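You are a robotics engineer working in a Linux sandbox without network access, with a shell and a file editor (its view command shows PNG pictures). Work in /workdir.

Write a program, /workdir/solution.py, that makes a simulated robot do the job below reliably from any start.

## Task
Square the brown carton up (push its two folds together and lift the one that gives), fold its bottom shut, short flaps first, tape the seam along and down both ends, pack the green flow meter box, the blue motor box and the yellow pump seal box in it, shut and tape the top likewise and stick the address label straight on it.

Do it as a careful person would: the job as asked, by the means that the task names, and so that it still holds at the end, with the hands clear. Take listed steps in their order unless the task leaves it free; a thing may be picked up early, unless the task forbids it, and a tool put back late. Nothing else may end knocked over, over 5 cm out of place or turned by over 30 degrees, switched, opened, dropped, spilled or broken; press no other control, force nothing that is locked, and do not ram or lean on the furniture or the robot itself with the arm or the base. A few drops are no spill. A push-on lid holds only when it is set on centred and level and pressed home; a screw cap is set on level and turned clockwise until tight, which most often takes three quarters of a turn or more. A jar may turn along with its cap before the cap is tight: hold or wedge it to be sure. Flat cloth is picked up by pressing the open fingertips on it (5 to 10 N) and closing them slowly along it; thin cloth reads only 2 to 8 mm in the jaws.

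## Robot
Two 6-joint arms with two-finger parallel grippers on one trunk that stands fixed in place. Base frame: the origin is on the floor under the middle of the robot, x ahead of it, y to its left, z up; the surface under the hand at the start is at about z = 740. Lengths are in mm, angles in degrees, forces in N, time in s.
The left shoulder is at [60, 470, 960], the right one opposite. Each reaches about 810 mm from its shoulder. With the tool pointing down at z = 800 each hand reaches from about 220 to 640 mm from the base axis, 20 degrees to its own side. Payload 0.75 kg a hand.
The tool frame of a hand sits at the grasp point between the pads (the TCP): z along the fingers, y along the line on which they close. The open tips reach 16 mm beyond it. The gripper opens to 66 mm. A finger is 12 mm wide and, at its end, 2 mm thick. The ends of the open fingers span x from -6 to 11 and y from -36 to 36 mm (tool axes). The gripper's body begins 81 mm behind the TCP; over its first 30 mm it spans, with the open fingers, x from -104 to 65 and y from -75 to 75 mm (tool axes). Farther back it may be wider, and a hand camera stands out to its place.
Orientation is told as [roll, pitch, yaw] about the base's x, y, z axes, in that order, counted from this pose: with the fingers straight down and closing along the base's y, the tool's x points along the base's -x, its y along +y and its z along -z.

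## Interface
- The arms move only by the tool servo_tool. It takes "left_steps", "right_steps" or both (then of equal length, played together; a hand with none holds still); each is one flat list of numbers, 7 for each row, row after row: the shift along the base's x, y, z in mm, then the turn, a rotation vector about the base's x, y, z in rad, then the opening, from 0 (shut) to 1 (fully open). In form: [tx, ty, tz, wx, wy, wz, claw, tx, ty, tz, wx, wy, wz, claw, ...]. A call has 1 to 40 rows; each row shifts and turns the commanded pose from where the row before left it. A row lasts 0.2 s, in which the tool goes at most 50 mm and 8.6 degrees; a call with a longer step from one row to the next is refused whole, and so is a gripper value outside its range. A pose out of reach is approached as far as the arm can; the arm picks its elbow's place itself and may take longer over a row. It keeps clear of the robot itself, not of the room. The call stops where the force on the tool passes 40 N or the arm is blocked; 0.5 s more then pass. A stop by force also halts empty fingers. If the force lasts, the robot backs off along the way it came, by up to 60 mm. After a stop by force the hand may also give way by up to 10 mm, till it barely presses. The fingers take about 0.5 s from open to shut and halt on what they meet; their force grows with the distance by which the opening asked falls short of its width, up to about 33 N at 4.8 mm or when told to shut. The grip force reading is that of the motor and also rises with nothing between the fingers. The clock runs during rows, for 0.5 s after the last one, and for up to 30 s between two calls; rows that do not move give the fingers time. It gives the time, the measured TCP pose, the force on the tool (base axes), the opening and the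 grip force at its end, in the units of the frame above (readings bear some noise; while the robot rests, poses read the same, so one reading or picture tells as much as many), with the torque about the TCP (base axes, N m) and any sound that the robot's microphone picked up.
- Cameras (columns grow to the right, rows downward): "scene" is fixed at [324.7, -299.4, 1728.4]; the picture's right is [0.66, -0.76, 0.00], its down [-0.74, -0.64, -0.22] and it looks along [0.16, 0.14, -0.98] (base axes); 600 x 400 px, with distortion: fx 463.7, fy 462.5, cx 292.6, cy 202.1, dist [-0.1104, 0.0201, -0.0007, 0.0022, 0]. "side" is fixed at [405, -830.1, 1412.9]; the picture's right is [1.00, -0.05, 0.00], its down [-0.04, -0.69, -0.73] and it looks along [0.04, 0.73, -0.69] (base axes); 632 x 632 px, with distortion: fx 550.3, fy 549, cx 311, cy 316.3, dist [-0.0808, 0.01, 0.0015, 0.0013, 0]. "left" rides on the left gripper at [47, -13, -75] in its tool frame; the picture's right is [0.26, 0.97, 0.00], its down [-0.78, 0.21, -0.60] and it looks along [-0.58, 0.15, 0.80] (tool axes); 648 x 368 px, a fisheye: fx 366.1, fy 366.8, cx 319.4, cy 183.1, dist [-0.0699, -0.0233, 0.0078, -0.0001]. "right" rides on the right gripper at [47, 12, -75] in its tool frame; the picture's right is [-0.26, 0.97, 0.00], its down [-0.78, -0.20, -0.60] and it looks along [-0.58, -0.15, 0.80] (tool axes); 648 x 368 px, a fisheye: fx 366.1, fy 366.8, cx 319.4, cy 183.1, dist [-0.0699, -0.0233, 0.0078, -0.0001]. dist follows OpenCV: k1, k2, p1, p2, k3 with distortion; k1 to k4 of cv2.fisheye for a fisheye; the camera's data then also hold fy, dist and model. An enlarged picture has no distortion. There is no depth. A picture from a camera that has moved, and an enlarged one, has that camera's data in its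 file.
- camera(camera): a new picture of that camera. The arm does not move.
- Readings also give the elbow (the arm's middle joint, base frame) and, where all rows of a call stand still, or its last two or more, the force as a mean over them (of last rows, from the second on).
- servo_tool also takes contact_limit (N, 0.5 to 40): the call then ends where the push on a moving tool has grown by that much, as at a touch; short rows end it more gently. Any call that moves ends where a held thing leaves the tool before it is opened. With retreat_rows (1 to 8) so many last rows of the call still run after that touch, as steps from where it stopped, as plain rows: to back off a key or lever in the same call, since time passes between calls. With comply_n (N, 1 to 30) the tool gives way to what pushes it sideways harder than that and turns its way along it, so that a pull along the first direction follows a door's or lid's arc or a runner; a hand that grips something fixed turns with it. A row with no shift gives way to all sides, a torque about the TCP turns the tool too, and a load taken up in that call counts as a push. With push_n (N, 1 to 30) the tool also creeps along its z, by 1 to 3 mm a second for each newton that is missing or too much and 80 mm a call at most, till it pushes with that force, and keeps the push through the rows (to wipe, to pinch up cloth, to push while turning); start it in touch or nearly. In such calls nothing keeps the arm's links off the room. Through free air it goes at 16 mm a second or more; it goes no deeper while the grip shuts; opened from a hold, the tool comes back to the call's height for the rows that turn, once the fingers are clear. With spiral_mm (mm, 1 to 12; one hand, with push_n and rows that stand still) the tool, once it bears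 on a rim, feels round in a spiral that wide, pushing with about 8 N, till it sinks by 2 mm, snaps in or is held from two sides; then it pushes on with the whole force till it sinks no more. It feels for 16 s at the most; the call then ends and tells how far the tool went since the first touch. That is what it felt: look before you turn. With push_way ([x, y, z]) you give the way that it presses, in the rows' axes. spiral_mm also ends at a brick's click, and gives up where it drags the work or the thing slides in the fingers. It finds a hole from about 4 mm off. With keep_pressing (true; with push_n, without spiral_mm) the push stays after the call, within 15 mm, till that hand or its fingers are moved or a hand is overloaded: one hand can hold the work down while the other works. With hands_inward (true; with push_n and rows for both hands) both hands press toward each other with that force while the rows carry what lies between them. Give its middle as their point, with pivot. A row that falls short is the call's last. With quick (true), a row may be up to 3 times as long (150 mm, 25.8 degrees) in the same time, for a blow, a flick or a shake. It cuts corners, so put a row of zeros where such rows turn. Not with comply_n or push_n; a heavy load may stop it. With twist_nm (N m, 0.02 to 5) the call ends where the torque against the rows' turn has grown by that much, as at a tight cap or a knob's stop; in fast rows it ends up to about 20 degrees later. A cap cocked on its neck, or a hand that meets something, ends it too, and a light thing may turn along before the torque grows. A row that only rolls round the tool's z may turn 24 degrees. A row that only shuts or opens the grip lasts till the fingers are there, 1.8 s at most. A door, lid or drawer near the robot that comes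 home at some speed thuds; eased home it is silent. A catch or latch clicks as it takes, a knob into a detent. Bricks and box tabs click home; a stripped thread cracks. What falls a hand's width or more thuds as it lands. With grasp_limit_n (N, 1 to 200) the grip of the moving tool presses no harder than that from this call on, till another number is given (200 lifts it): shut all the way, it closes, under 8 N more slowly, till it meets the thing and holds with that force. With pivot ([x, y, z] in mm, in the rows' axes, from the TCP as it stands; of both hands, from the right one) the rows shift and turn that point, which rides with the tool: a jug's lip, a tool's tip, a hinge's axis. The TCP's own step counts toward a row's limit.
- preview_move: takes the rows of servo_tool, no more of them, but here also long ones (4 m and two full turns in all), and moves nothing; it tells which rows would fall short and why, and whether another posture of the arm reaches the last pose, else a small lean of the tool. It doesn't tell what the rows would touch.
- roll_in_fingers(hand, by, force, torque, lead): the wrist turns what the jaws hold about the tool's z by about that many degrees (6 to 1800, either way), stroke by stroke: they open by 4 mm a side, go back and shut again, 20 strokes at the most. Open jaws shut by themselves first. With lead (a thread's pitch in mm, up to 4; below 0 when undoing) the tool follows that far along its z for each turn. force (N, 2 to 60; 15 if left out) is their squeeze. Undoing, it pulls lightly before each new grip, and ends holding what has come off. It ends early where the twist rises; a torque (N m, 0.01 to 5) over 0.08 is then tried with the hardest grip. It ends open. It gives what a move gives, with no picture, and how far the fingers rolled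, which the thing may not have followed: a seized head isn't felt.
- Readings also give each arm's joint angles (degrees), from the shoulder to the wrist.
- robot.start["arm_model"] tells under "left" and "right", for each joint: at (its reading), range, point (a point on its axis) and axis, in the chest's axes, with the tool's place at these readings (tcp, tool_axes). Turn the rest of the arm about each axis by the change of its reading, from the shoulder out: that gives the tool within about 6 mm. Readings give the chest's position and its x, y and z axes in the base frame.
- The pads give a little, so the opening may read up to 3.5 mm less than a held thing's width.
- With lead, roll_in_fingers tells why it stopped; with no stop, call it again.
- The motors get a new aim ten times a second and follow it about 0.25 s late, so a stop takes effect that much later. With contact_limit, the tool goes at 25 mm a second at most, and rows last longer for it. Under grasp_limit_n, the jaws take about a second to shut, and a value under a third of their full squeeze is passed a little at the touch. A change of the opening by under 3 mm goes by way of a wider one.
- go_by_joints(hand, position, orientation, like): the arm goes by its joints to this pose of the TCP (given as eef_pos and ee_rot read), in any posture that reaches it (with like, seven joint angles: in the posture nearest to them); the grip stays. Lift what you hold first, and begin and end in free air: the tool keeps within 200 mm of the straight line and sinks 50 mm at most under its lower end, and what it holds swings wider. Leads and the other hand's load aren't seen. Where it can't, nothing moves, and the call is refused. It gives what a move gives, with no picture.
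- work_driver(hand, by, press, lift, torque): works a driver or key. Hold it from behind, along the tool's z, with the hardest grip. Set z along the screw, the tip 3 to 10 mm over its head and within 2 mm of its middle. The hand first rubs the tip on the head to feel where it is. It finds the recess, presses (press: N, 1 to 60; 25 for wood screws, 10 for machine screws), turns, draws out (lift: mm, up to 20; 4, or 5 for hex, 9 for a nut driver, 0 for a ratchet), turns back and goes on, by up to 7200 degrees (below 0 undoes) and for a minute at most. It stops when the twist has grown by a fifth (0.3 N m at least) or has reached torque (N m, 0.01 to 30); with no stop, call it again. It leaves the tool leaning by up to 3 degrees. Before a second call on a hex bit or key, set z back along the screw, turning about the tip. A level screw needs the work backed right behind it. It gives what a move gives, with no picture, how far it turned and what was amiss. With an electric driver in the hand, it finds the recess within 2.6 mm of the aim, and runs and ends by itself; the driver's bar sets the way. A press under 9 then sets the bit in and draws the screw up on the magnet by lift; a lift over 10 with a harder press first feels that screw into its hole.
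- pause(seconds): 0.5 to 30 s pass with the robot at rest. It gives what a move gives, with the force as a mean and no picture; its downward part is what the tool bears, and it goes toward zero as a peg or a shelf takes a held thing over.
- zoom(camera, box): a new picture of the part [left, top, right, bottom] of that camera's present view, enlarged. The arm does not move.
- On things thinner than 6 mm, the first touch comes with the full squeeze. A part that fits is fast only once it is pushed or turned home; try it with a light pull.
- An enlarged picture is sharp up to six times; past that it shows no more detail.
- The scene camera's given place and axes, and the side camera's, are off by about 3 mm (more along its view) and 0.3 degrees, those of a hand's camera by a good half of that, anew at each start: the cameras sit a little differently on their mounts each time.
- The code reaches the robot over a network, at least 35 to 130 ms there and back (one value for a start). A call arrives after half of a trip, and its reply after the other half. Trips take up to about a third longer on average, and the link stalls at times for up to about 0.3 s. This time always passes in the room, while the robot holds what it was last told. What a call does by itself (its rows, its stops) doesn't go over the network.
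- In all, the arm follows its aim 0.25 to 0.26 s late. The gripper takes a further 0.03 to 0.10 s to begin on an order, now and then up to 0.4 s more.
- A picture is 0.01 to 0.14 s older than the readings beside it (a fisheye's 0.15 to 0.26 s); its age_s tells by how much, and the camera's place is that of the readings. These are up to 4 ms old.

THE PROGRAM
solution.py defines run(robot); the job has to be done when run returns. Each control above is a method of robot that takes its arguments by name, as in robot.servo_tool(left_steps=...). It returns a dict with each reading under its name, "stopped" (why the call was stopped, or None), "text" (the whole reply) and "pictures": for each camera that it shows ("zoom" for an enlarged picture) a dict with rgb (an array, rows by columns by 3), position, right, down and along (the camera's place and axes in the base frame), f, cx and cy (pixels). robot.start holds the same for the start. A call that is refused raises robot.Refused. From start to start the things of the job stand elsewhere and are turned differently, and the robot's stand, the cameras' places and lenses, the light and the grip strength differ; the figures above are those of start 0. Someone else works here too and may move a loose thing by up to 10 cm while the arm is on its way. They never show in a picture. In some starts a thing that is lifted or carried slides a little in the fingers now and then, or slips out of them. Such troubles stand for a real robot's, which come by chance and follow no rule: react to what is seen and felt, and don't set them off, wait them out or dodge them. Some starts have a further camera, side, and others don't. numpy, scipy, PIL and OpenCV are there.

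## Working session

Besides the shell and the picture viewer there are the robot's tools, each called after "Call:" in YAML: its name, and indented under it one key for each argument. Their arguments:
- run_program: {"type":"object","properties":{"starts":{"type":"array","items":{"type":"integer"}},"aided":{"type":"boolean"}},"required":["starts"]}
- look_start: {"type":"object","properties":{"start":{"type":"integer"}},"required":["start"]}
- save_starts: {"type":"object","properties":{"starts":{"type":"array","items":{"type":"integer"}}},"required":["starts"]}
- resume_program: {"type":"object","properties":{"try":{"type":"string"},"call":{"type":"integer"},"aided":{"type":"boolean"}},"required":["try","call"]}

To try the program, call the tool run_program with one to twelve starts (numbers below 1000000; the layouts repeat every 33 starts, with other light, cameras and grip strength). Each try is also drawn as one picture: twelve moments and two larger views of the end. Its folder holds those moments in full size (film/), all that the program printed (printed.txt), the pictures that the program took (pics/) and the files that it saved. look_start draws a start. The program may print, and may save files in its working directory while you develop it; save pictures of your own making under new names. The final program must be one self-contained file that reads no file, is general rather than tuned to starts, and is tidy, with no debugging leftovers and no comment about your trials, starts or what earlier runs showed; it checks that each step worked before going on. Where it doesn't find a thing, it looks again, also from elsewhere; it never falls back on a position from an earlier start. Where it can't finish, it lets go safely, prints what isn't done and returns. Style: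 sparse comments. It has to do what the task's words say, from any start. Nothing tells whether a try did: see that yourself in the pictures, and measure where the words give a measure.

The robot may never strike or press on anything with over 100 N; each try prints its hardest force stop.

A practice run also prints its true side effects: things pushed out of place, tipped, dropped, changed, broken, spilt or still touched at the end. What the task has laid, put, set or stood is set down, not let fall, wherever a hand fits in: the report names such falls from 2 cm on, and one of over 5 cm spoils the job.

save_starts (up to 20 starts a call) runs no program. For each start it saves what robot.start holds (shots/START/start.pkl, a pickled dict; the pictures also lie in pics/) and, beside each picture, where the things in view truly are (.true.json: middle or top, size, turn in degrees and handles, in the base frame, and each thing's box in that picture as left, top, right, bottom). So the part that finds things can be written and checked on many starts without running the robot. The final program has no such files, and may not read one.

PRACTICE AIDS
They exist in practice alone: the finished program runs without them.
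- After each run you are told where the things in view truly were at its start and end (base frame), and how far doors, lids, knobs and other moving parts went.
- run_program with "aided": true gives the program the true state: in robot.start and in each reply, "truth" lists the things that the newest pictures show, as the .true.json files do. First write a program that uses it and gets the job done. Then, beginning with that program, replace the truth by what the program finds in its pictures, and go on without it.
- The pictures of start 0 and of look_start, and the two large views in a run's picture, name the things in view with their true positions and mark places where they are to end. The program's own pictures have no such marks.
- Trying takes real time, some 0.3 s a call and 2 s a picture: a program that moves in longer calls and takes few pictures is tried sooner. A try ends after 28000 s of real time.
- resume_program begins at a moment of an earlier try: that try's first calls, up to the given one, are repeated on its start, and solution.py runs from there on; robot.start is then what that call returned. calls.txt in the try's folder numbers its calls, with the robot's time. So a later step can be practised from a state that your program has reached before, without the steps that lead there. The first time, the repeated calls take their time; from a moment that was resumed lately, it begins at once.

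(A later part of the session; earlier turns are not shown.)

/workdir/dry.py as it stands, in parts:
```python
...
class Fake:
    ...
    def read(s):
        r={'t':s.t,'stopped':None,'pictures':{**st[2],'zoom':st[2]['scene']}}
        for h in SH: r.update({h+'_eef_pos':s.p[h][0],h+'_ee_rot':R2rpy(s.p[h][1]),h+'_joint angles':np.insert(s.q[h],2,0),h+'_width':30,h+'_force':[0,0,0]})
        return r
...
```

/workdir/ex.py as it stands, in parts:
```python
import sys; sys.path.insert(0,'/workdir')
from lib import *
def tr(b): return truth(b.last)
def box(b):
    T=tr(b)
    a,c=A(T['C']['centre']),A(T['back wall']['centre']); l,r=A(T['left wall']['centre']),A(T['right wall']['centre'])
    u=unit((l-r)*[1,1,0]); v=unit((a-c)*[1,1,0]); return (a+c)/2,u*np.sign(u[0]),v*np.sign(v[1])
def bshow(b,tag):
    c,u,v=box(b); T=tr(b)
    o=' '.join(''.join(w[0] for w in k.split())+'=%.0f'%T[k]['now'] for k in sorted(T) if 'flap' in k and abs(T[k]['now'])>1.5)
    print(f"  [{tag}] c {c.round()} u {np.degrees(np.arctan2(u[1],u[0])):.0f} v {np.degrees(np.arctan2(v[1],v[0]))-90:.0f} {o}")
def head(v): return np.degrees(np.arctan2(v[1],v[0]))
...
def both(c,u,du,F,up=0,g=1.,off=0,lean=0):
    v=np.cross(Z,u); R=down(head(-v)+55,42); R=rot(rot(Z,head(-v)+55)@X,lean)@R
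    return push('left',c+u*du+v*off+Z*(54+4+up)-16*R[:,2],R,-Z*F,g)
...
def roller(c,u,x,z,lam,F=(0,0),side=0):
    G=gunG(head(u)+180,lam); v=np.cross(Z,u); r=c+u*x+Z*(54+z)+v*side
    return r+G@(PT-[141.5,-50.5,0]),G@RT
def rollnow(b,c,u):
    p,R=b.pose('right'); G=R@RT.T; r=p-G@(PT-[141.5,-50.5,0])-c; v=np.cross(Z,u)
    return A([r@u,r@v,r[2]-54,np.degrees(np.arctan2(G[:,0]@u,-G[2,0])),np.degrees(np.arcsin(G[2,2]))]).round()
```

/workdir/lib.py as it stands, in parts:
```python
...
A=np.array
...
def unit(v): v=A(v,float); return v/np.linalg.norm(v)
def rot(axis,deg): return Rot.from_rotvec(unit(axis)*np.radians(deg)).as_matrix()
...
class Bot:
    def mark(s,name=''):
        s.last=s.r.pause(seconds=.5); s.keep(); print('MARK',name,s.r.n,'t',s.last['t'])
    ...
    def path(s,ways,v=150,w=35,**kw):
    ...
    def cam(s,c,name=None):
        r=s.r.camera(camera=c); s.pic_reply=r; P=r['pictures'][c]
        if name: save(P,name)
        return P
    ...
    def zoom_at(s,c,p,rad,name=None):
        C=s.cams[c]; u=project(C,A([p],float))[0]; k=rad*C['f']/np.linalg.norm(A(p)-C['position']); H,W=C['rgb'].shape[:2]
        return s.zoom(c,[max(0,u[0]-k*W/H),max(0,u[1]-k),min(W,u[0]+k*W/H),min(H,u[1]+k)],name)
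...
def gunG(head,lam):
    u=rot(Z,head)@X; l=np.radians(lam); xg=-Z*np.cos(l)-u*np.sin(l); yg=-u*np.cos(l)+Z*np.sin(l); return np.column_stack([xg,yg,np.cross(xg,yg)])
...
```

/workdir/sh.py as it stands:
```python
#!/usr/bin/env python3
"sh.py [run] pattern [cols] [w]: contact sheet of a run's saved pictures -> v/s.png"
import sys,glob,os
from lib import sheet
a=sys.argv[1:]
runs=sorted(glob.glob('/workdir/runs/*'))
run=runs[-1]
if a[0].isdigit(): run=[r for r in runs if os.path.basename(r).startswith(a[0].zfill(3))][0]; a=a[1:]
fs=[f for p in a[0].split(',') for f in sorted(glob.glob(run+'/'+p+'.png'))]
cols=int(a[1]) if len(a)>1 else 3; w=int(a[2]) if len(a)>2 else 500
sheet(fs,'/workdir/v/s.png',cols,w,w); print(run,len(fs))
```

```bash
cd /workdir
cp solution.py exp_gun.py
cat > solution.py <<'E'
import sys; sys.path.insert(0,'/workdir')
from ex import *
def run(robot):
    b=Bot(robot); b.cam('scene'); b.last=b.r.pause(seconds=.5); h='right'
    def pic(n): b.zoom_at('scene',[440,-160,930],170,n); b.zoom_at('side',[440,-160,930],170,'s'+n)
    c,u,v=box(b); o=A([16,5,8.])
    def go(x,z,l,**k):
        b.go(h,*roller(c,u,x-o[0],z-o[2]+10*(z<-5),l,side=0),**k); bshow(b,(x,z,l)); r=rollnow(b,c,u); r[:3]+=o
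        print('      ',r,A(b.last['right_force']).round(),b.last['text'][b.last['text'].lower().find('sound'):][:100] if 'sound' in b.last['text'].lower() else '')
    go(130,-45,13,v=40); go(100,-45,13,v=30); pic('a')
    go(100,-20,13,v=30); go(98,0,15,v=30); go(95,8,20,v=30); pic('b')
    go(75,8,25,v=30); go(40,8,30,v=30); pic('c')
    b.mark('top')
E
./py dry.py 250.1 395 -130 871 -29 | tail -2
```

```text
Traceback (most recent call last):
  File "/workdir/dry.py", line 31, in <module>
    runpy.run_path('/workdir/solution.py')['run'](Fake()); print('dry ok')
    ~~~~~~~~~~~~~~~~~~~~~~~~~~~~~~~~~~~~~~~~~~~~~^^^^^^^^
  File "/workdir/solution.py", line 10, in run
    go(130,-45,13,v=40); go(100,-45,13,v=30); pic('a')
    ~~^^^^^^^^^^^^^^^^^
  File "/workdir/solution.py", line 9, in go
    print('      ',r,A(b.last['right_force']).round(),b.last['text'][b.last['text'].lower().find('sound'):][:100] if 'sound' in b.last['text'].lower() else '')
                                                                                                                                ~~~~~~^^^^^^^^
KeyError: 'text'
```

Call:
resume_program:
  try: "043_start5"
  call: 125
  aided: true

```text
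start 5: the program ran to its end; ended at 266 s after 16 calls; force stops 0; side effects: pk carton back bottom is still touched; pk gun is still touched; picture: runs/044_start5/film.png
truly, at the start (base frame, mm): brown carton middle [380.0, -180.0, 742.0], turned -90.0 degrees; green flow meter box middle [337.0, 102.0, 759.0], turned -162.0 degrees; brown carton inside top [335.0, -180.0, 823.0], turned -90.0 degrees; blue motor box middle [365.0, 189.0, 760.0], turned -115.0 degrees; yellow pump seal box middle [535.0, -29.0, 754.0], turned -147.0 degrees; address label middle [468.0, 110.0, 815.0], turned -90.0 degrees; brown carton back wall middle [380.0, -340.0, 751.0], turned to 178.0 degrees (shut 90.0, open 0.0); brown carton back top flap middle [471.0, -340.0, 751.0], turned to 0.0 degrees (shut 90.0, open 0.0); brown carton back bottom flap middle [289.0, -340.0, 751.0], turned to 0.0 degrees (shut 90.0, open 0.0); label feeder middle [501.0, 110.0, 777.0], turned -90.0 degrees; brown carton left wall middle [380.0, -155.0, 748.0], turned to 2.0 degrees (shut 90.0, open 0.0); brown carton front top flap middle [471.0, -180.0, 742.0], turned to 0.0 degrees (shut 90.0, open 0.0); brown carton left top flap middle [467.0, -155.0, 748.0], turned to 0.0 degrees (shut 90.0, open 0.0); brown carton front bottom flap middle [289.0, -180.0, 742.0], turned to 0.0 degrees (shut 90.0, open 0.0); brown carton left bottom flap middle [293.0, -155.0, 748.0], turned to 0.0 degrees (shut 90.0, open 0.0); red tape gun middle [399.0, -616.0, 769.0], turned 10.0 degrees
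truly, at the end (base frame, mm): brown carton middle [432.0, -60.0, 871.0], turned 151.0 degrees; green flow meter box middle [337.0, 102.0, 759.0], turned -162.0 degrees; blue motor box middle [365.0, 189.0, 760.0], turned -115.0 degrees; yellow pump seal box middle [573.0, 4.0, 754.0], turned -154.0 degrees; address label middle [468.0, 110.0, 815.0], turned -90.0 degrees; brown carton right bottom flap middle [333.0, -99.0, 918.0], turned to 90.0 degrees (shut 90.0, open 0.0); brown carton back bottom flap middle [370.0, -166.0, 922.0], turned to 90.3 degrees (shut 90.0, open 0.0); red tape gun middle [417.0, -140.0, 1075.0], turned -28.0 degrees; brown carton front bottom flap middle [413.0, -95.0, 922.0], turned to 90.3 degrees (shut 90.0, open 0.0); brown carton right wall middle [298.0, -79.0, 871.0], turned to 88.7 degrees (shut 90.0, open 0.0); brown carton back wall middle [351.0, -202.0, 871.0], turned to 91.3 degrees (shut 90.0, open 0.0); brown carton left bottom flap middle [450.0, -162.0, 918.0], turned to 90.1 degrees (shut 90.0, open 0.0); brown carton right top flap middle [298.0, -79.0, 784.0], turned to -0.0 degrees (shut 90.0, open 0.0); brown carton left wall middle [485.0, -182.0, 871.0], turned to 88.7 degrees (shut 90.0, open 0.0); brown carton back top flap middle [351.0, -201.0, 780.0], turned to 1.5 degrees (shut 90.0, open 0.0); brown carton front top flap middle [432.0, -60.0, 780.0], turned to 0.7 degrees (shut 90.0, open 0.0)
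truly, parts that move: brown carton back wall turns from 90 (shut) to 0 (open) degrees: 178 at the start, 91.2 to 178 on the way, 91.3 at the end; brown carton back top flap turns from 90 (shut) to 0 (open) degrees: 0 at the start, -0.3 to 1.8 on the way, 1.5 at the end; brown carton back bottom flap turns from 90 (shut) to 0 (open) degrees: 0 at the start, 0 to 90.3 on the way, 90.3 at the end; brown carton left wall turns from 90 (shut) to 0 (open) degrees: 2 at the start, 2 to 88.8 on the way, 88.7 at the end; brown carton front top flap turns from 90 (shut) to 0 (open) degrees: 0 at the start, 0 to 0.7 on the way, 0.7 at the end; brown carton left top flap turns from 90 (shut) to 0 (open) degrees: 0 at the start, 0 to 0 on the way, 0 at the end; brown carton front bottom flap turns from 90 (shut) to 0 (open) degrees: 0 at the start, 0 to 90.3 on the way, 90.3 at the end; brown carton left bottom flap turns from 90 (shut) to 0 (open) degrees: 0 at the start, 0 to 90.1 on the way, 90.1 at the end
state mismatch 1.0
  [(130, -45, 13)] c [ 395. -130.  871.] u -29 v -30 bbf=90 fbf=89 lbf=90 rbf=90
       [127.  -4. -59.  11.   3.] [11.  3. -8.] 
  [(100, -45, 13)] c [ 395. -130.  871.] u -29 v -30 bbf=90 fbf=89 lbf=90 rbf=90
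       [117.  -9. -57.  13.   3.] [16. -0. -9.] 
  [(100, -20, 13)] c [ 395. -130.  871.] u -29 v -30 bbf=90 fbf=89 lbf=90 rbf=90
       [115. -13. -39.  13.   3.] [  4.  -2. -14.] 
  [(98, 0, 15)] c [ 395. -130.  871.] u -29 v -30 bbf=90 fbf=89 lbf=90 rbf=90
       [114. -13. -28.  14.   3.] [ 10.  -3. -10.] 
  [(95, 8, 20)] c [ 395. -130.  871.] u -29 v -30 bbf=90 fbf=89 lbf=90 rbf=90
       [114.  -9. -15.  20.   3.] [16.  0. -7.] 
  [(75, 8, 25)] c [ 394. -130.  872.] u -29 v -30 bbf=90 fbf=90 lbf=90 rbf=90
       [ 99. -10. -13.  25.   3.] [16.  0. -7.] 
  [(40, 8, 30)] c [ 392. -131.  871.] u -29 v -30 bbf=90 fbf=90 lbf=90 rbf=90
       [49.  1.  0. 30.  1.] [10.  3. -0.] 
MARK top 141 t 265.5
```

```bash
cd /workdir && python3 sh.py 44 'a,b,c,sa,sb,sc' 3 520
```

```text
/workdir/runs/044_start5 6
```

View /workdir/v/s.png

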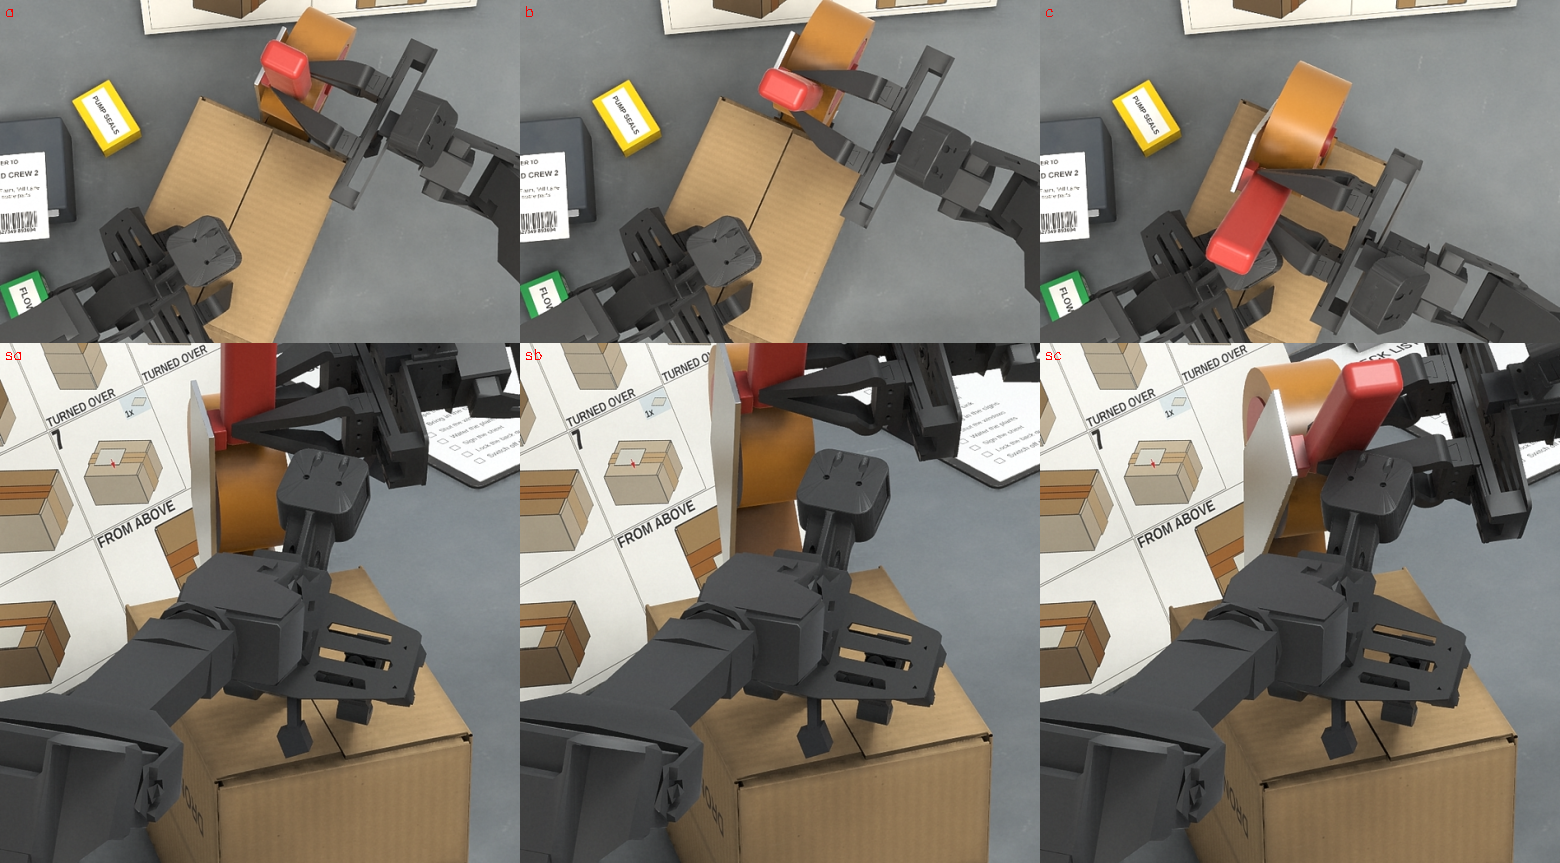

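```bash
cd /workdir && sed -i "s/r={'t':s.t,'stopped':None,/r={'t':s.t,'text':'','stopped':None,/" dry.py && cat > solution.py <<'E'
import sys; sys.path.insert(0,'/workdir')
from ex import *
def run(robot):
    b=Bot(robot); b.cam('scene'); b.last=b.r.pause(seconds=.5); h='right'
    def pic(n): b.zoom_at('scene',[420,-140,930],170,n); b.zoom_at('side',[420,-140,930],170,'s'+n)
    c,u,v=box(b); o=A([16,5,8.])
    def go(x,z,l,**k):
        b.go(h,*roller(c,u,x-o[0],z-o[2]+10*(z<-5),l,side=0),**k); bshow(b,(x,z,l)); r=rollnow(b,c,u); r[:3]+=o
        print('      ',r,A(b.last['right_force']).round(),b.last['text'][b.last['text'].lower().find('sound'):][:100] if 'sound' in b.last['text'].lower() else '')
    p=both(c,u,-45,0,30)[0]
    b.path({'left':[(p,),(p+v*190-u*20+Z*10,)]}); bshow(b,'left off')
    go(0,8,30,v=30); go(-50,8,30,v=30); pic('a')
    b.mark('mid')
E
./py dry.py 265.5 395 -130 871 -29 | tail -2
```

```text
mark mid t 272 [ 42.  15.  93.  21.  38. -33.] [ 61.  -9. 132.   1. -33. -31.]
dry ok
```

Call:
resume_program:
  try: "044_start5"
  call: 141
  aided: true

```text
start 5: the program crashed; ended at 267 s after 2 calls; force stops 0; side effects: pk carton back bottom is still touched; pk gun is still touched; picture: runs/045_start5/film.png
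truly, at the start (base frame, mm): brown carton middle [380.0, -180.0, 742.0], turned -90.0 degrees; green flow meter box middle [337.0, 102.0, 759.0], turned -162.0 degrees; brown carton inside top [335.0, -180.0, 823.0], turned -90.0 degrees; blue motor box middle [365.0, 189.0, 760.0], turned -115.0 degrees; yellow pump seal box middle [535.0, -29.0, 754.0], turned -147.0 degrees; address label middle [468.0, 110.0, 815.0], turned -90.0 degrees; brown carton back wall middle [380.0, -340.0, 751.0], turned to 178.0 degrees (shut 90.0, open 0.0); brown carton back top flap middle [471.0, -340.0, 751.0], turned to 0.0 degrees (shut 90.0, open 0.0); brown carton back bottom flap middle [289.0, -340.0, 751.0], turned to 0.0 degrees (shut 90.0, open 0.0); label feeder middle [501.0, 110.0, 777.0], turned -90.0 degrees; brown carton left wall middle [380.0, -155.0, 748.0], turned to 2.0 degrees (shut 90.0, open 0.0); brown carton front top flap middle [471.0, -180.0, 742.0], turned to 0.0 degrees (shut 90.0, open 0.0); brown carton left top flap middle [467.0, -155.0, 748.0], turned to 0.0 degrees (shut 90.0, open 0.0); brown carton front bottom flap middle [289.0, -180.0, 742.0], turned to 0.0 degrees (shut 90.0, open 0.0); brown carton left bottom flap middle [293.0, -155.0, 748.0], turned to 0.0 degrees (shut 90.0, open 0.0); red tape gun middle [399.0, -616.0, 769.0], turned 10.0 degrees
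truly, at the end (base frame, mm): brown carton middle [432.0, -60.0, 871.0], turned 151.0 degrees; green flow meter box middle [337.0, 102.0, 759.0], turned -162.0 degrees; brown carton inside top [393.0, -131.0, 916.0], turned 151.0 degrees; blue motor box middle [365.0, 189.0, 760.0], turned -115.0 degrees; yellow pump seal box middle [573.0, 4.0, 754.0], turned -154.0 degrees; address label middle [468.0, 110.0, 815.0], turned -90.0 degrees; brown carton right bottom flap middle [333.0, -99.0, 918.0], turned to 90.0 degrees (shut 90.0, open 0.0); brown carton back bottom flap middle [370.0, -166.0, 922.0], turned to 90.3 degrees (shut 90.0, open 0.0); red tape gun middle [417.0, -140.0, 1075.0], turned -28.0 degrees; brown carton front bottom flap middle [413.0, -95.0, 922.0], turned to 90.3 degrees (shut 90.0, open 0.0); brown carton right wall middle [298.0, -79.0, 871.0], turned to 88.7 degrees (shut 90.0, open 0.0); brown carton back wall middle [351.0, -202.0, 871.0], turned to 91.3 degrees (shut 90.0, open 0.0); brown carton left bottom flap middle [450.0, -162.0, 918.0], turned to 90.1 degrees (shut 90.0, open 0.0); brown carton right top flap middle [298.0, -79.0, 784.0], turned to -0.0 degrees (shut 90.0, open 0.0); brown carton back top flap middle [351.0, -201.0, 780.0], turned to 1.5 degrees (shut 90.0, open 0.0); brown carton front top flap middle [432.0, -60.0, 780.0], turned to 0.7 degrees (shut 90.0, open 0.0)
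truly, parts that move: brown carton back wall turns from 90 (shut) to 0 (open) degrees: 178 at the start, 91.2 to 178 on the way, 91.3 at the end; brown carton back top flap turns from 90 (shut) to 0 (open) degrees: 0 at the start, -0.2 to 1.5 on the way, 1.5 at the end; brown carton back bottom flap turns from 90 (shut) to 0 (open) degrees: 0 at the start, 0 to 90.3 on the way, 90.3 at the end; brown carton left wall turns from 90 (shut) to 0 (open) degrees: 2 at the start, 2 to 2 on the way, 2 at the end; brown carton front top flap turns from 90 (shut) to 0 (open) degrees: 0 at the start, 0 to 2.7 on the way, 0.7 at the end; brown carton left top flap turns from 90 (shut) to 0 (open) degrees: 0 at the start, 0 to 0 on the way, 0 at the end; brown carton front bottom flap turns from 90 (shut) to 0 (open) degrees: 0 at the start, 0 to 90.3 on the way, 90.3 at the end; brown carton left bottom flap turns from 90 (shut) to 0 (open) degrees: 0 at the start, 0 to 90.1 on the way, 90.1 at the end
state mismatch 0.7000000000000455
Traceback (most recent call last):
  File "solution.py", line 6, in run
    c,u,v=box(b); o=A([16,5,8.])
          ~~~^^^
  File "/workdir/ex.py", line 6, in box
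    a,c=A(T['C']['centre']),A(T['back wall']['centre']); l,r=A(T['left wall']['centre']),A(T['right wall']['centre'])
                                                               ~^^^^^^^^^^^^^
KeyError: 'left wall'
```

```bash
cd /workdir && python3 sh.py 45 'a,sa' 2 640
```

```text
Traceback (most recent call last):
  File "/workdir/sh.py", line 11, in <module>
    sheet(fs,'/workdir/v/s.png',cols,w,w); print(run,len(fs))
    ~~~~~^^^^^^^^^^^^^^^^^^^^^^^^^^^^^^^^
  File "/workdir/lib.py", line 168, in sheet
    cv2.imwrite(out,np.vstack(rows))
                    ~~~~~~~~~^^^^^^
ValueError: need at least one array to concatenate
```

View /workdir/v/s.png

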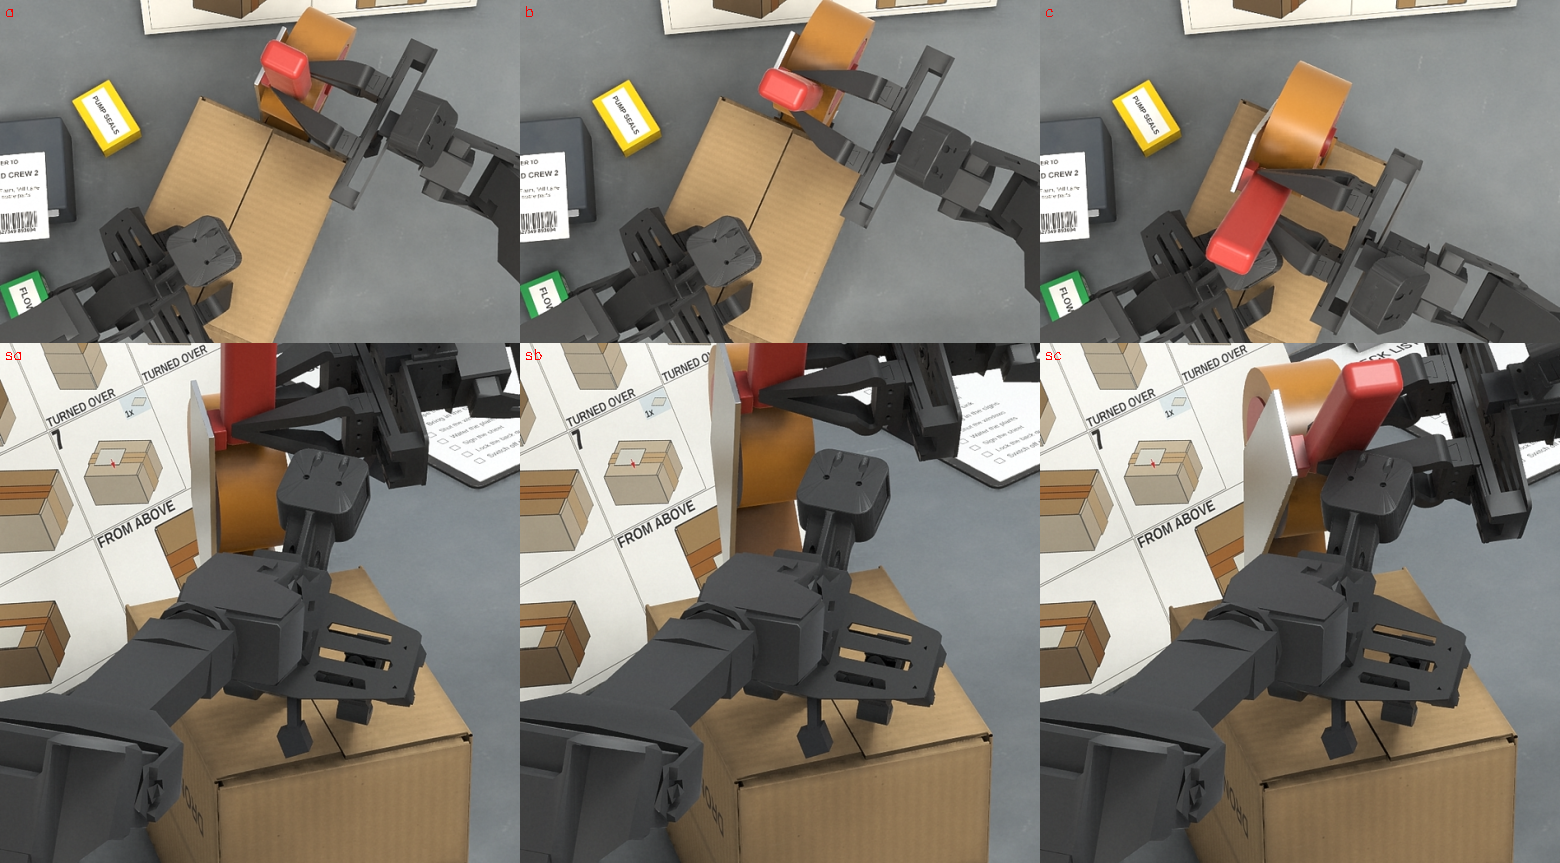

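```bash
cd /workdir && cat >> ex.py <<'E'
def box(b):
    T=tr(b)
    if 'C' in T and 'back wall' in T:
        a,c=A(T['C']['centre']),A(T['back wall']['centre']); u=rot(Z,T['C']['yaw'])@X; v=unit((a-c)*[1,1,0])
        b.m['box']=(a+c)/2,u*np.sign(u[0]),v*np.sign(v[1])
    elif 'C' in T and 'box' in b.m:
        a=A(T['C']['centre']); u=rot(Z,T['C']['yaw'])@X; u=u*np.sign(u[0]); v=np.cross(Z,u)
        b.m['box']=a-v*81.7*np.sign((a-b.m['box'][0])@v),u,v
    return b.m['box']
E
echo ok
```

```text
ok
```

Call:
resume_program:
  try: "044_start5"
  call: 141
  aided: true

```text
start 5: the program ran to its end; ended at 275 s after 8 calls; force stops 0; side effects: pk gun is still touched; picture: runs/046_start5/film.png
truly, at the start (base frame, mm): brown carton middle [380.0, -180.0, 742.0], turned -90.0 degrees; green flow meter box middle [337.0, 102.0, 759.0], turned -162.0 degrees; brown carton inside top [335.0, -180.0, 823.0], turned -90.0 degrees; blue motor box middle [365.0, 189.0, 760.0], turned -115.0 degrees; yellow pump seal box middle [535.0, -29.0, 754.0], turned -147.0 degrees; address label middle [468.0, 110.0, 815.0], turned -90.0 degrees; brown carton back wall middle [380.0, -340.0, 751.0], turned to 178.0 degrees (shut 90.0, open 0.0); brown carton back top flap middle [471.0, -340.0, 751.0], turned to 0.0 degrees (shut 90.0, open 0.0); brown carton back bottom flap middle [289.0, -340.0, 751.0], turned to 0.0 degrees (shut 90.0, open 0.0); label feeder middle [501.0, 110.0, 777.0], turned -90.0 degrees; brown carton left wall middle [380.0, -155.0, 748.0], turned to 2.0 degrees (shut 90.0, open 0.0); brown carton front top flap middle [471.0, -180.0, 742.0], turned to 0.0 degrees (shut 90.0, open 0.0); brown carton left top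 flap middle [467.0, -155.0, 748.0], turned to 0.0 degrees (shut 90.0, open 0.0); brown carton front bottom flap middle [289.0, -180.0, 742.0], turned to 0.0 degrees (shut 90.0, open 0.0); brown carton left bottom flap middle [293.0, -155.0, 748.0], turned to 0.0 degrees (shut 90.0, open 0.0); red tape gun middle [399.0, -616.0, 769.0], turned 10.0 degrees
truly, at the end (base frame, mm): brown carton middle [433.0, -58.0, 871.0], turned 151.0 degrees; green flow meter box middle [337.0, 102.0, 759.0], turned -162.0 degrees; brown carton inside top [394.0, -130.0, 916.0], turned 151.0 degrees; blue motor box middle [365.0, 189.0, 760.0], turned -115.0 degrees; yellow pump seal box middle [573.0, 4.0, 754.0], turned -154.0 degrees; address label middle [468.0, 110.0, 815.0], turned -90.0 degrees; red tape gun middle [331.0, -93.0, 1076.0], turned -28.0 degrees; brown carton front bottom flap middle [413.0, -94.0, 922.0], turned to 90.2 degrees (shut 90.0, open 0.0); brown carton right bottom flap middle [334.0, -98.0, 918.0], turned to 90.0 degrees (shut 90.0, open 0.0); brown carton back bottom flap middle [371.0, -164.0, 922.0], turned to 90.3 degrees (shut 90.0, open 0.0); label feeder middle [501.0, 110.0, 777.0], turned -90.0 degrees; brown carton right wall middle [298.0, -77.0, 871.0], turned to 88.7 degrees (shut 90.0, open 0.0); brown carton front top flap middle [432.0, -59.0, 780.0], turned to 1.8 degrees (shut 90.0, open 0.0); brown carton left bottom flap middle [450.0, -160.0, 918.0], turned to 90.0 degrees (shut 90.0, open 0.0); brown carton back wall middle [351.0, -200.0, 871.0], turned to 91.3 degrees (shut 90.0, open 0.0); brown carton right top flap middle [299.0, -77.0, 784.0], turned to -0.0 degrees (shut 90.0, open 0.0)
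truly, parts that move: brown carton back wall turns from 90 (shut) to 0 (open) degrees: 178 at the start, 91.3 to 178 on the way, 91.3 at the end; brown carton back top flap turns from 90 (shut) to 0 (open) degrees: 0 at the start, 0 to 1.5 on the way, 1.5 at the end; brown carton back bottom flap turns from 90 (shut) to 0 (open) degrees: 0 at the start, 0 to 90.3 on the way, 90.3 at the end; brown carton left wall turns from 90 (shut) to 0 (open) degrees: 2 at the start, 2 to 2 on the way, 2 at the end; brown carton front top flap turns from 90 (shut) to 0 (open) degrees: 0 at the start, 0 to 2 on the way, 1.8 at the end; brown carton left top flap turns from 90 (shut) to 0 (open) degrees: 0 at the start, 0 to 0 on the way, 0 at the end; brown carton front bottom flap turns from 90 (shut) to 0 (open) degrees: 0 at the start, 0 to 90.3 on the way, 90.2 at the end; brown carton left bottom flap turns from 90 (shut) to 0 (open) degrees: 0 at the start, 0 to 90.1 on the way, 90 at the end
state mismatch 0.7000000000000455
  [left off] c [ 392. -128.  871.] u -29 v -30 bbf=90 fbf=90 ftf=2 lbf=90 rbf=90
  [(0, 8, 30)] c [ 392. -128.  871.] u -29 v -30 bbf=90 fbf=90 ftf=2 lbf=90 rbf=90
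       [ 7.  4.  3. 31.  1.] [9. 4. 1.] 
  [(-50, 8, 30)] c [ 392. -129.  871.] u -29 v -30 bbf=90 fbf=90 ftf=2 lbf=90 rbf=90
       [-44.   4.   5.  31.   1.] [6. 6. 1.] 
MARK mid 149 t 275.4
```

```bash
cd /workdir && python3 sh.py 46 'a,sa' 2 640
```

```text
/workdir/runs/046_start5 2
```

View /workdir/v/s.png

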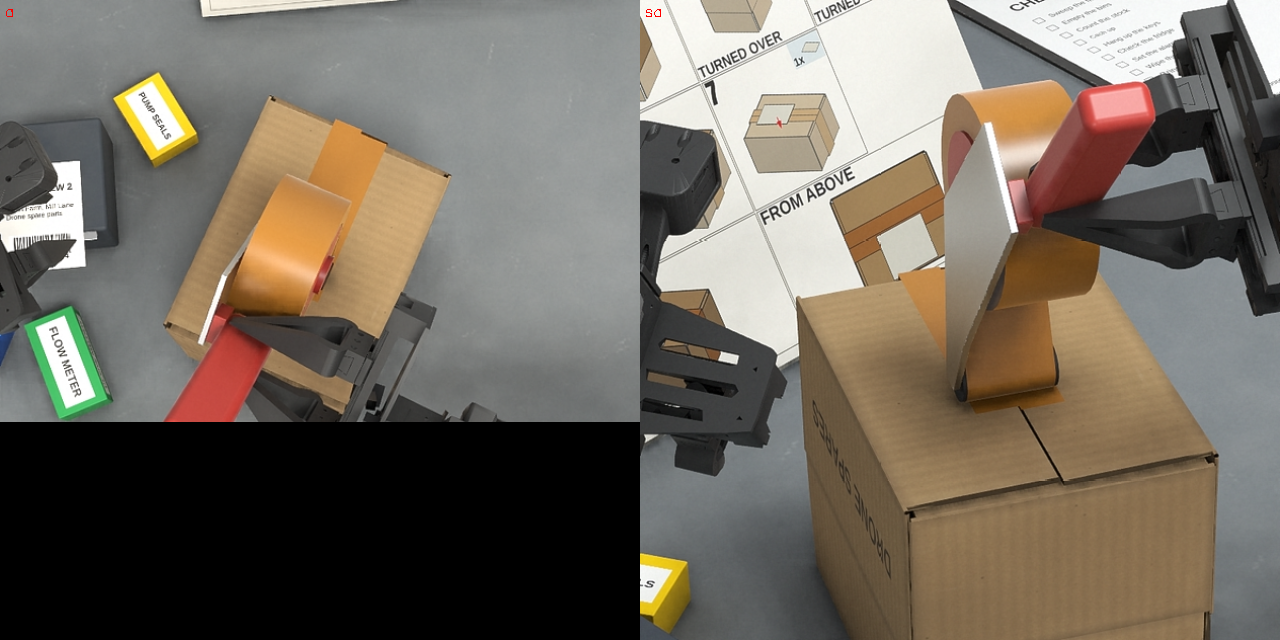

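```bash
cd /workdir
cat > solution.py <<'E'
import sys; sys.path.insert(0,'/workdir')
from ex import *
def run(robot):
    b=Bot(robot); b.cam('scene'); b.last=b.r.pause(seconds=.5); h='right'
    def pic(n): b.zoom_at('side',[310,-80,910],110,n)
    c,u,v=box(b); o=A([16,5,8.])
    def go(x,z,l,**k):
        b.go(h,*roller(c,u,x-o[0],z-o[2]+10*(z<-5),l,side=0),**k); bshow(b,(x,z,l)); r=rollnow(b,c,u); r[:3]+=o
        t=b.last['text'].lower()
        print('      ',r,A(b.last['right_force']).round(),[t[t.find(w)-30:][:100] for w in ('sound','heard','microphone') if w in t])
    go(-85,8,40,v=40)
    b.path({'left':[both(c,u,40,0,50,0,40),both(c,u,40,0,10,0,40),both(c,u,40,8,0,0,40)]},v=80); bshow(b,'left on')
    go(-105,8,46,v=30); go(-116,0,48,v=30); pic('a'); go(-112,-15,50,v=30); go(-108,-30,50,v=30); pic('b'); go(-108,-50,50,v=30); pic('c')
    b.mark('down')
    go(-108,-50,40,v=30); pic('d'); go(-110,-50,30,v=30); pic('e'); go(-114,-50,18,v=30); pic('f'); print(b.last['text'])
    go(-150,-50,18,v=30); pic('g'); go(-170,-20,18,v=30); pic('h')
    b.mark('cut')
E
./py dry.py 275.4 395 -130 871 -29 | tail -2
```

```text
mark cut t 298 [ 54.  49.  50.   9.  44. -14.] [ 79.  -6. 131.  29. -38. -42.]
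dry ok
```

Call:
resume_program:
  try: "046_start5"
  call: 149
  aided: true

```text
start 5: the program ran to its end; ended at 303 s after 24 calls; force stops 0; side effects: pk carton front bottom is still touched; pk gun is still touched; picture: runs/047_start5/film.png
truly, at the start (base frame, mm): brown carton middle [380.0, -180.0, 742.0], turned -90.0 degrees; green flow meter box middle [337.0, 102.0, 759.0], turned -162.0 degrees; brown carton inside top [335.0, -180.0, 823.0], turned -90.0 degrees; blue motor box middle [365.0, 189.0, 760.0], turned -115.0 degrees; yellow pump seal box middle [535.0, -29.0, 754.0], turned -147.0 degrees; address label middle [468.0, 110.0, 815.0], turned -90.0 degrees; brown carton back wall middle [380.0, -340.0, 751.0], turned to 178.0 degrees (shut 90.0, open 0.0); brown carton back top flap middle [471.0, -340.0, 751.0], turned to 0.0 degrees (shut 90.0, open 0.0); brown carton back bottom flap middle [289.0, -340.0, 751.0], turned to 0.0 degrees (shut 90.0, open 0.0); label feeder middle [501.0, 110.0, 777.0], turned -90.0 degrees; brown carton left wall middle [380.0, -155.0, 748.0], turned to 2.0 degrees (shut 90.0, open 0.0); brown carton front top flap middle [471.0, -180.0, 742.0], turned to 0.0 degrees (shut 90.0, open 0.0); brown carton left top flap middle [467.0, -155.0, 748.0], turned to 0.0 degrees (shut 90.0, open 0.0); brown carton front bottom flap middle [289.0, -180.0, 742.0], turned to 0.0 degrees (shut 90.0, open 0.0); brown carton left bottom flap middle [293.0, -155.0, 748.0], turned to 0.0 degrees (shut 90.0, open 0.0); red tape gun middle [399.0, -616.0, 769.0], turned 10.0 degrees
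truly, at the end (base frame, mm): brown carton middle [434.0, -56.0, 871.0], turned 151.0 degrees; green flow meter box middle [337.0, 102.0, 759.0], turned -162.0 degrees; brown carton inside top [395.0, -127.0, 916.0], turned 151.0 degrees; blue motor box middle [365.0, 189.0, 760.0], turned -115.0 degrees; yellow pump seal box middle [573.0, 4.0, 754.0], turned -154.0 degrees; address label middle [468.0, 110.0, 815.0], turned -90.0 degrees; brown carton front bottom flap middle [415.0, -91.0, 922.0], turned to 90.3 degrees (shut 90.0, open 0.0); brown carton left bottom flap middle [452.0, -158.0, 918.0], turned to 90.2 degrees (shut 90.0, open 0.0); red tape gun middle [260.0, -54.0, 1074.0], turned -31.0 degrees; brown carton back bottom flap middle [372.0, -161.0, 922.0], turned to 90.3 degrees (shut 90.0, open 0.0); brown carton right bottom flap middle [335.0, -95.0, 918.0], turned to 90.1 degrees (shut 90.0, open 0.0); brown carton back wall middle [352.0, -197.0, 871.0], turned to 91.3 degrees (shut 90.0, open 0.0); brown carton front top flap middle [433.0, -58.0, 780.0], turned to 3.6 degrees (shut 90.0, open 0.0); brown carton right wall middle [300.0, -75.0, 871.0], turned to 88.7 degrees (shut 90.0, open 0.0); brown carton left top flap middle [486.0, -178.0, 784.0], turned to 1.0 degrees (shut 90.0, open 0.0); brown carton back top flap middle [352.0, -198.0, 780.0], turned to -1.5 degrees (shut 90.0, open 0.0)
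truly, parts that move: brown carton back wall turns from 90 (shut) to 0 (open) degrees: 178 at the start, 91.3 to 178 on the way, 91.3 at the end; brown carton back top flap turns from 90 (shut) to 0 (open) degrees: 0 at the start, -5.7 to 2.1 on the way, -1.5 at the end; brown carton back bottom flap turns from 90 (shut) to 0 (open) degrees: 0 at the start, 0 to 90.4 on the way, 90.3 at the end; brown carton left wall turns from 90 (shut) to 0 (open) degrees: 2 at the start, 2 to 88.7 on the way, 88.7 at the end; brown carton front top flap turns from 90 (shut) to 0 (open) degrees: 0 at the start, 0 to 7.8 on the way, 3.6 at the end; brown carton left top flap turns from 90 (shut) to 0 (open) degrees: 0 at the start, 0 to 1 on the way, 1 at the end; brown carton front bottom flap turns from 90 (shut) to 0 (open) degrees: 0 at the start, 0 to 90.3 on the way, 90.3 at the end; brown carton left bottom flap turns from 90 (shut) to 0 (open) degrees: 0 at the start, 0 to 90.2 on the way, 90.2 at the end
 u -29 v -30 bbf=90 btf=2 fbf=90 lbf=90 rbf=90
       [-108.    0.   -1.   50.    1.] [ 2. -9.  3.] ['001], [-0.0002, 0.0001, 1.0]]\nheard: rip\nstops so far: 2, the hardest at 41 n']
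  [(-112, -15, 50)] c [ 391. -131.  871.] u -29 v -30 bbf=90 fbf=90 lbf=90 rbf=90
       [-108.    4.   -2.   51.    0.] [-0. -1.  5.] []
  [(-108, -30, 50)] c [ 391. -131.  871.] u -29 v -30 bbf=90 fbf=90 lbf=90 rbf=90
       [-107.    8.   -7.   53.   -1.] [-2.  3. 10.] []
  [(-108, -50, 50)] c [ 391. -131.  871.] u -29 v -30 bbf=90 fbf=90 lbf=90 rbf=90
       [-106.    9.  -24.   53.   -1.] [-3.  3. 10.] ['001], [-0.0003, 0.0001, 1.0]]\nheard: rip\nstops so far: 2, the hardest at 41 n']
MARK down 162 t 291.9
  [(-108, -50, 40)] c [ 391. -131.  871.] u -29 v -30 bbf=90 fbf=90 lbf=90 rbf=90
       [-106.   12.  -24.   44.   -2.] [-4.  6.  8.] ['001], [-0.0003, 0.0001, 1.0]]\nheard: rip\nstops so far: 2, the hardest at 41 n']
  [(-110, -50, 30)] c [ 392. -129.  871.] u -29 v -30 bbf=90 fbf=90 ftf=2 lbf=90 rbf=90
       [-110.   16.  -17.   35.   -3.] [-8.  2. 14.] []
  [(-114, -50, 18)] c [ 396. -121.  871.] u -29 v -30 bbf=90 btf=-6 fbf=90 ftf=8 lbf=90 rbf=90
       [-126.   20.   -7.   23.   -5.] [-12.   2.  16.] ['002], [-0.0007, 0.0002, 1.0]]\nheard: rip\nstops so far: 2, the hardest at 41 n']
t: 297.7
left_eef_pos: [458.4, -90.4, 939.9]
left_ee_rot: [-1.4, -40.6, -62.0]
left_force: [4.4, 1.6, 14.6]
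left_ft_torque: [-0.17, 0.89, -0.56]
left_width: 0.0
left_finger_force: 25.8
left_joint angles: [52.4, 47.4, 0.0, 47.9, 10.7, 45.2, -15.0]
left_elbow: [219.1, 262.9, 1119.1]
right_eef_pos: [229.3, -40.3, 1093.9]
right_ee_rot: [-101.7, -65.8, 166.2]
right_force: [-12.0, 1.6, 16.3]
right_ft_torque: [-1.03, -1.82, -0.66]
right_width: 27.0
right_finger_force: 33.0
right_joint angles: [70.8, -5.8, 0.0, 134.4, 7.7, -43.6, -29.8]
right_elbow: [68.9, -443.0, 1264.0]
right joints allow a turn about the tool's z of: [200.0, -150.0]
chest position: [-0.7, 0.2, 960.0]
chest axes: [[1.0, 0.0, 0.0007], [0.0, 1.0, -0.0002], [-0.0007, 0.0002, 1.0]]
heard: rip
stops so far: 2, the hardest at 41 N
  [(-150, -50, 18)] c [ 394. -125.  871.] u -29 v -30 bbf=90 btf=-3 fbf=90 ftf=5 lbf=90 rbf=90
       [-135.   18.   -9.   23.   -4.] [ 2. -8. 19.] []
  [(-170, -20, 18)] c [ 393. -126.  871.] u -29 v -30 bbf=90 btf=-2 fbf=90 ftf=4 lbf=90 rbf=90
       [-157.    7.   -6.   21.   -1.] [ 3. -2.  3.] ['0, 0.0], [-0.0001, 0.0, 1.0]]\nheard: rip\nstops so far: 2, the hardest at 41 n']
MARK cut 173 t 303.1
```

```bash
cd /workdir && head -12 runs/047_start5/printed.txt | cut -c1-150; python3 sh.py 47 '[a-h]' 4 400
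```

```text
state mismatch 0.9999999999998437
  [(-85, 8, 40)] c [ 393. -129.  871.] u -29 v -29 bbf=90 fbf=90 ftf=2 lbf=90 rbf=90
       [-79.  -3.   2.  41.   1.] [ 0. -8. -0.] [', 1.0, 0.0], [0.0, 0.0, 1.0]]\nheard: rip\nstops so far: 2, the hardest at 41 n']
  [left on] c [ 392. -130.  871.] u -29 v -30 bbf=90 fbf=90 lbf=90 rbf=90
  [(-105, 8, 46)] c [ 391. -131.  871.] u -29 v -30 bbf=90 btf=2 fbf=90 lbf=90 rbf=90
       [-99.  -3.   1.  47.   2.] [ 2. -9.  0.] ['001], [-0.0002, 0.0001, 1.0]]\nheard: rip\nstops so far: 2, the hardest at 41 n']
  [(-116, 0, 48)] c [ 391. -131.  871.] u -29 v -30 bbf=90 btf=2 fbf=90 lbf=90 rbf=90
       [-108.    0.   -1.   50.    1.] [ 2. -9.  3.] ['001], [-0.0002, 0.0001, 1.0]]\nheard: rip\nstops so far: 2, the hardest at 41 n']
  [(-112, -15, 50)] c [ 391. -131.  871.] u -29 v -30 bbf=90 fbf=90 lbf=90 rbf=90
       [-108.    4.   -2.   51.    0.] [-0. -1.  5.] []
  [(-108, -30, 50)] c [ 391. -131.  871.] u -29 v -30 bbf=90 fbf=90 lbf=90 rbf=90
       [-107.    8.   -7.   53.   -1.] [-2.  3. 10.] []
/workdir/runs/047_start5 8
```

View /workdir/v/s.png

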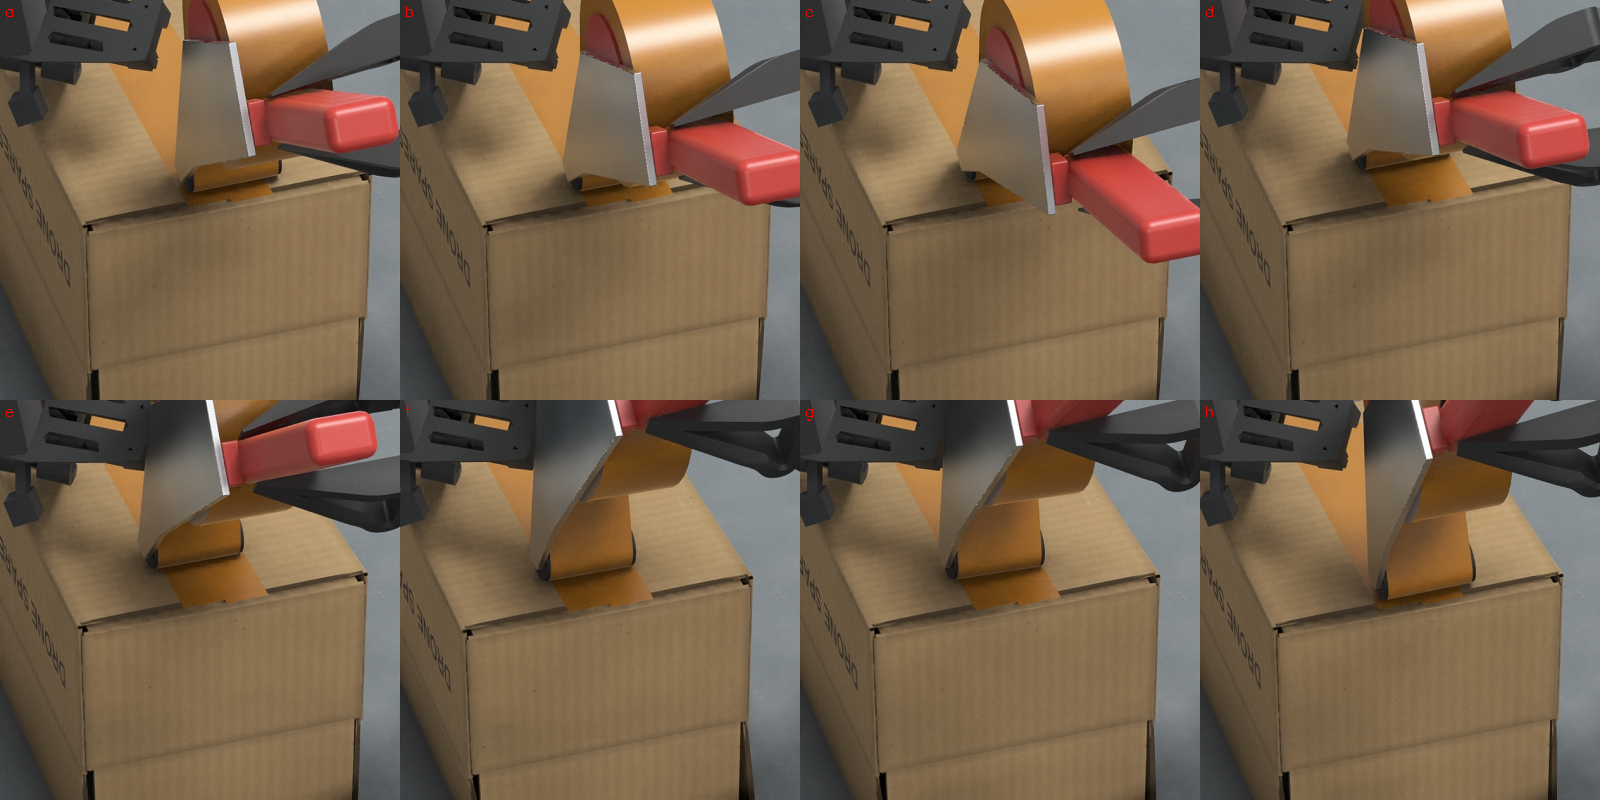

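```bash
cd /workdir
cat >> ex.py <<'E'
def rolltrue(b,c,u):
    t=tr(b).get('red tape gun')
    if not t: return None
    v=np.cross(Z,u); d=A(t['centre'])-A(t['handles'][0]); lam=np.arctan2(d@u,-d[2])-np.arctan2(17,93); tl=np.arcsin(d@v/94.5)
    G=rot(u,np.degrees(tl))@gunG(head(u)+180,np.degrees(lam)); r=A(t['centre'])+G@[141.5,-50.5,0]-c
    return A([r@u,r@v,r[2]-54,np.degrees(lam),np.degrees(tl)]).round()
def heard(b):
    t=b.last['text']; return t[t.find('heard'):].split('\n')[0] if 'heard' in t else ''
E
cat > solution.py <<'E'
import sys; sys.path.insert(0,'/workdir')
from ex import *
def run(robot):
    b=Bot(robot); b.cam('scene'); b.last=b.r.pause(seconds=.5); h='right'
    def pic(n): b.zoom_at('side',[310,-80,910],130,n)
    c,u,v=box(b)
    def go(x,z,l,**k):
        b.go(h,*roller(c,u,x,z,l),**k); c1,u1,_=box(b)
        print((x,z,l),'read',rollnow(b,c,u),'true',rolltrue(b,c1,u1),'w%.0f'%b.last['right_width'],(c1-c).round(),heard(b))
    go(-95,0,38,v=40)
    b.path({'left':[both(c,u,40,0,50,0,40),both(c,u,40,0,10,0,40),both(c,u,40,8,0,0,40)]},v=80)
    for x in (-120,-135,-145,-155): go(x,0,42,v=30)
    pic('a')
    for x,z in ((-150,-12),(-138,-25),(-130,-40),(-130,-55)): go(x,z,48,v=30)
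    pic('b')
    b.mark('down')
    go(-130,-55,38,v=30); pic('c'); go(-130,-55,28,v=30); pic('d'); go(-135,-55,15,v=30); pic('e')
    go(-170,-55,15,v=30); pic('f'); go(-200,0,25,v=50); pic('g')
    b.mark('cut')
E
./py dry.py 275.4 395 -130 871 -29 | tail -2
```

```text
mark cut t 302 [ 54.  49.  50.   9.  44. -14.] [ 86.  -5. 127.  41. -39. -59.]
dry ok
```

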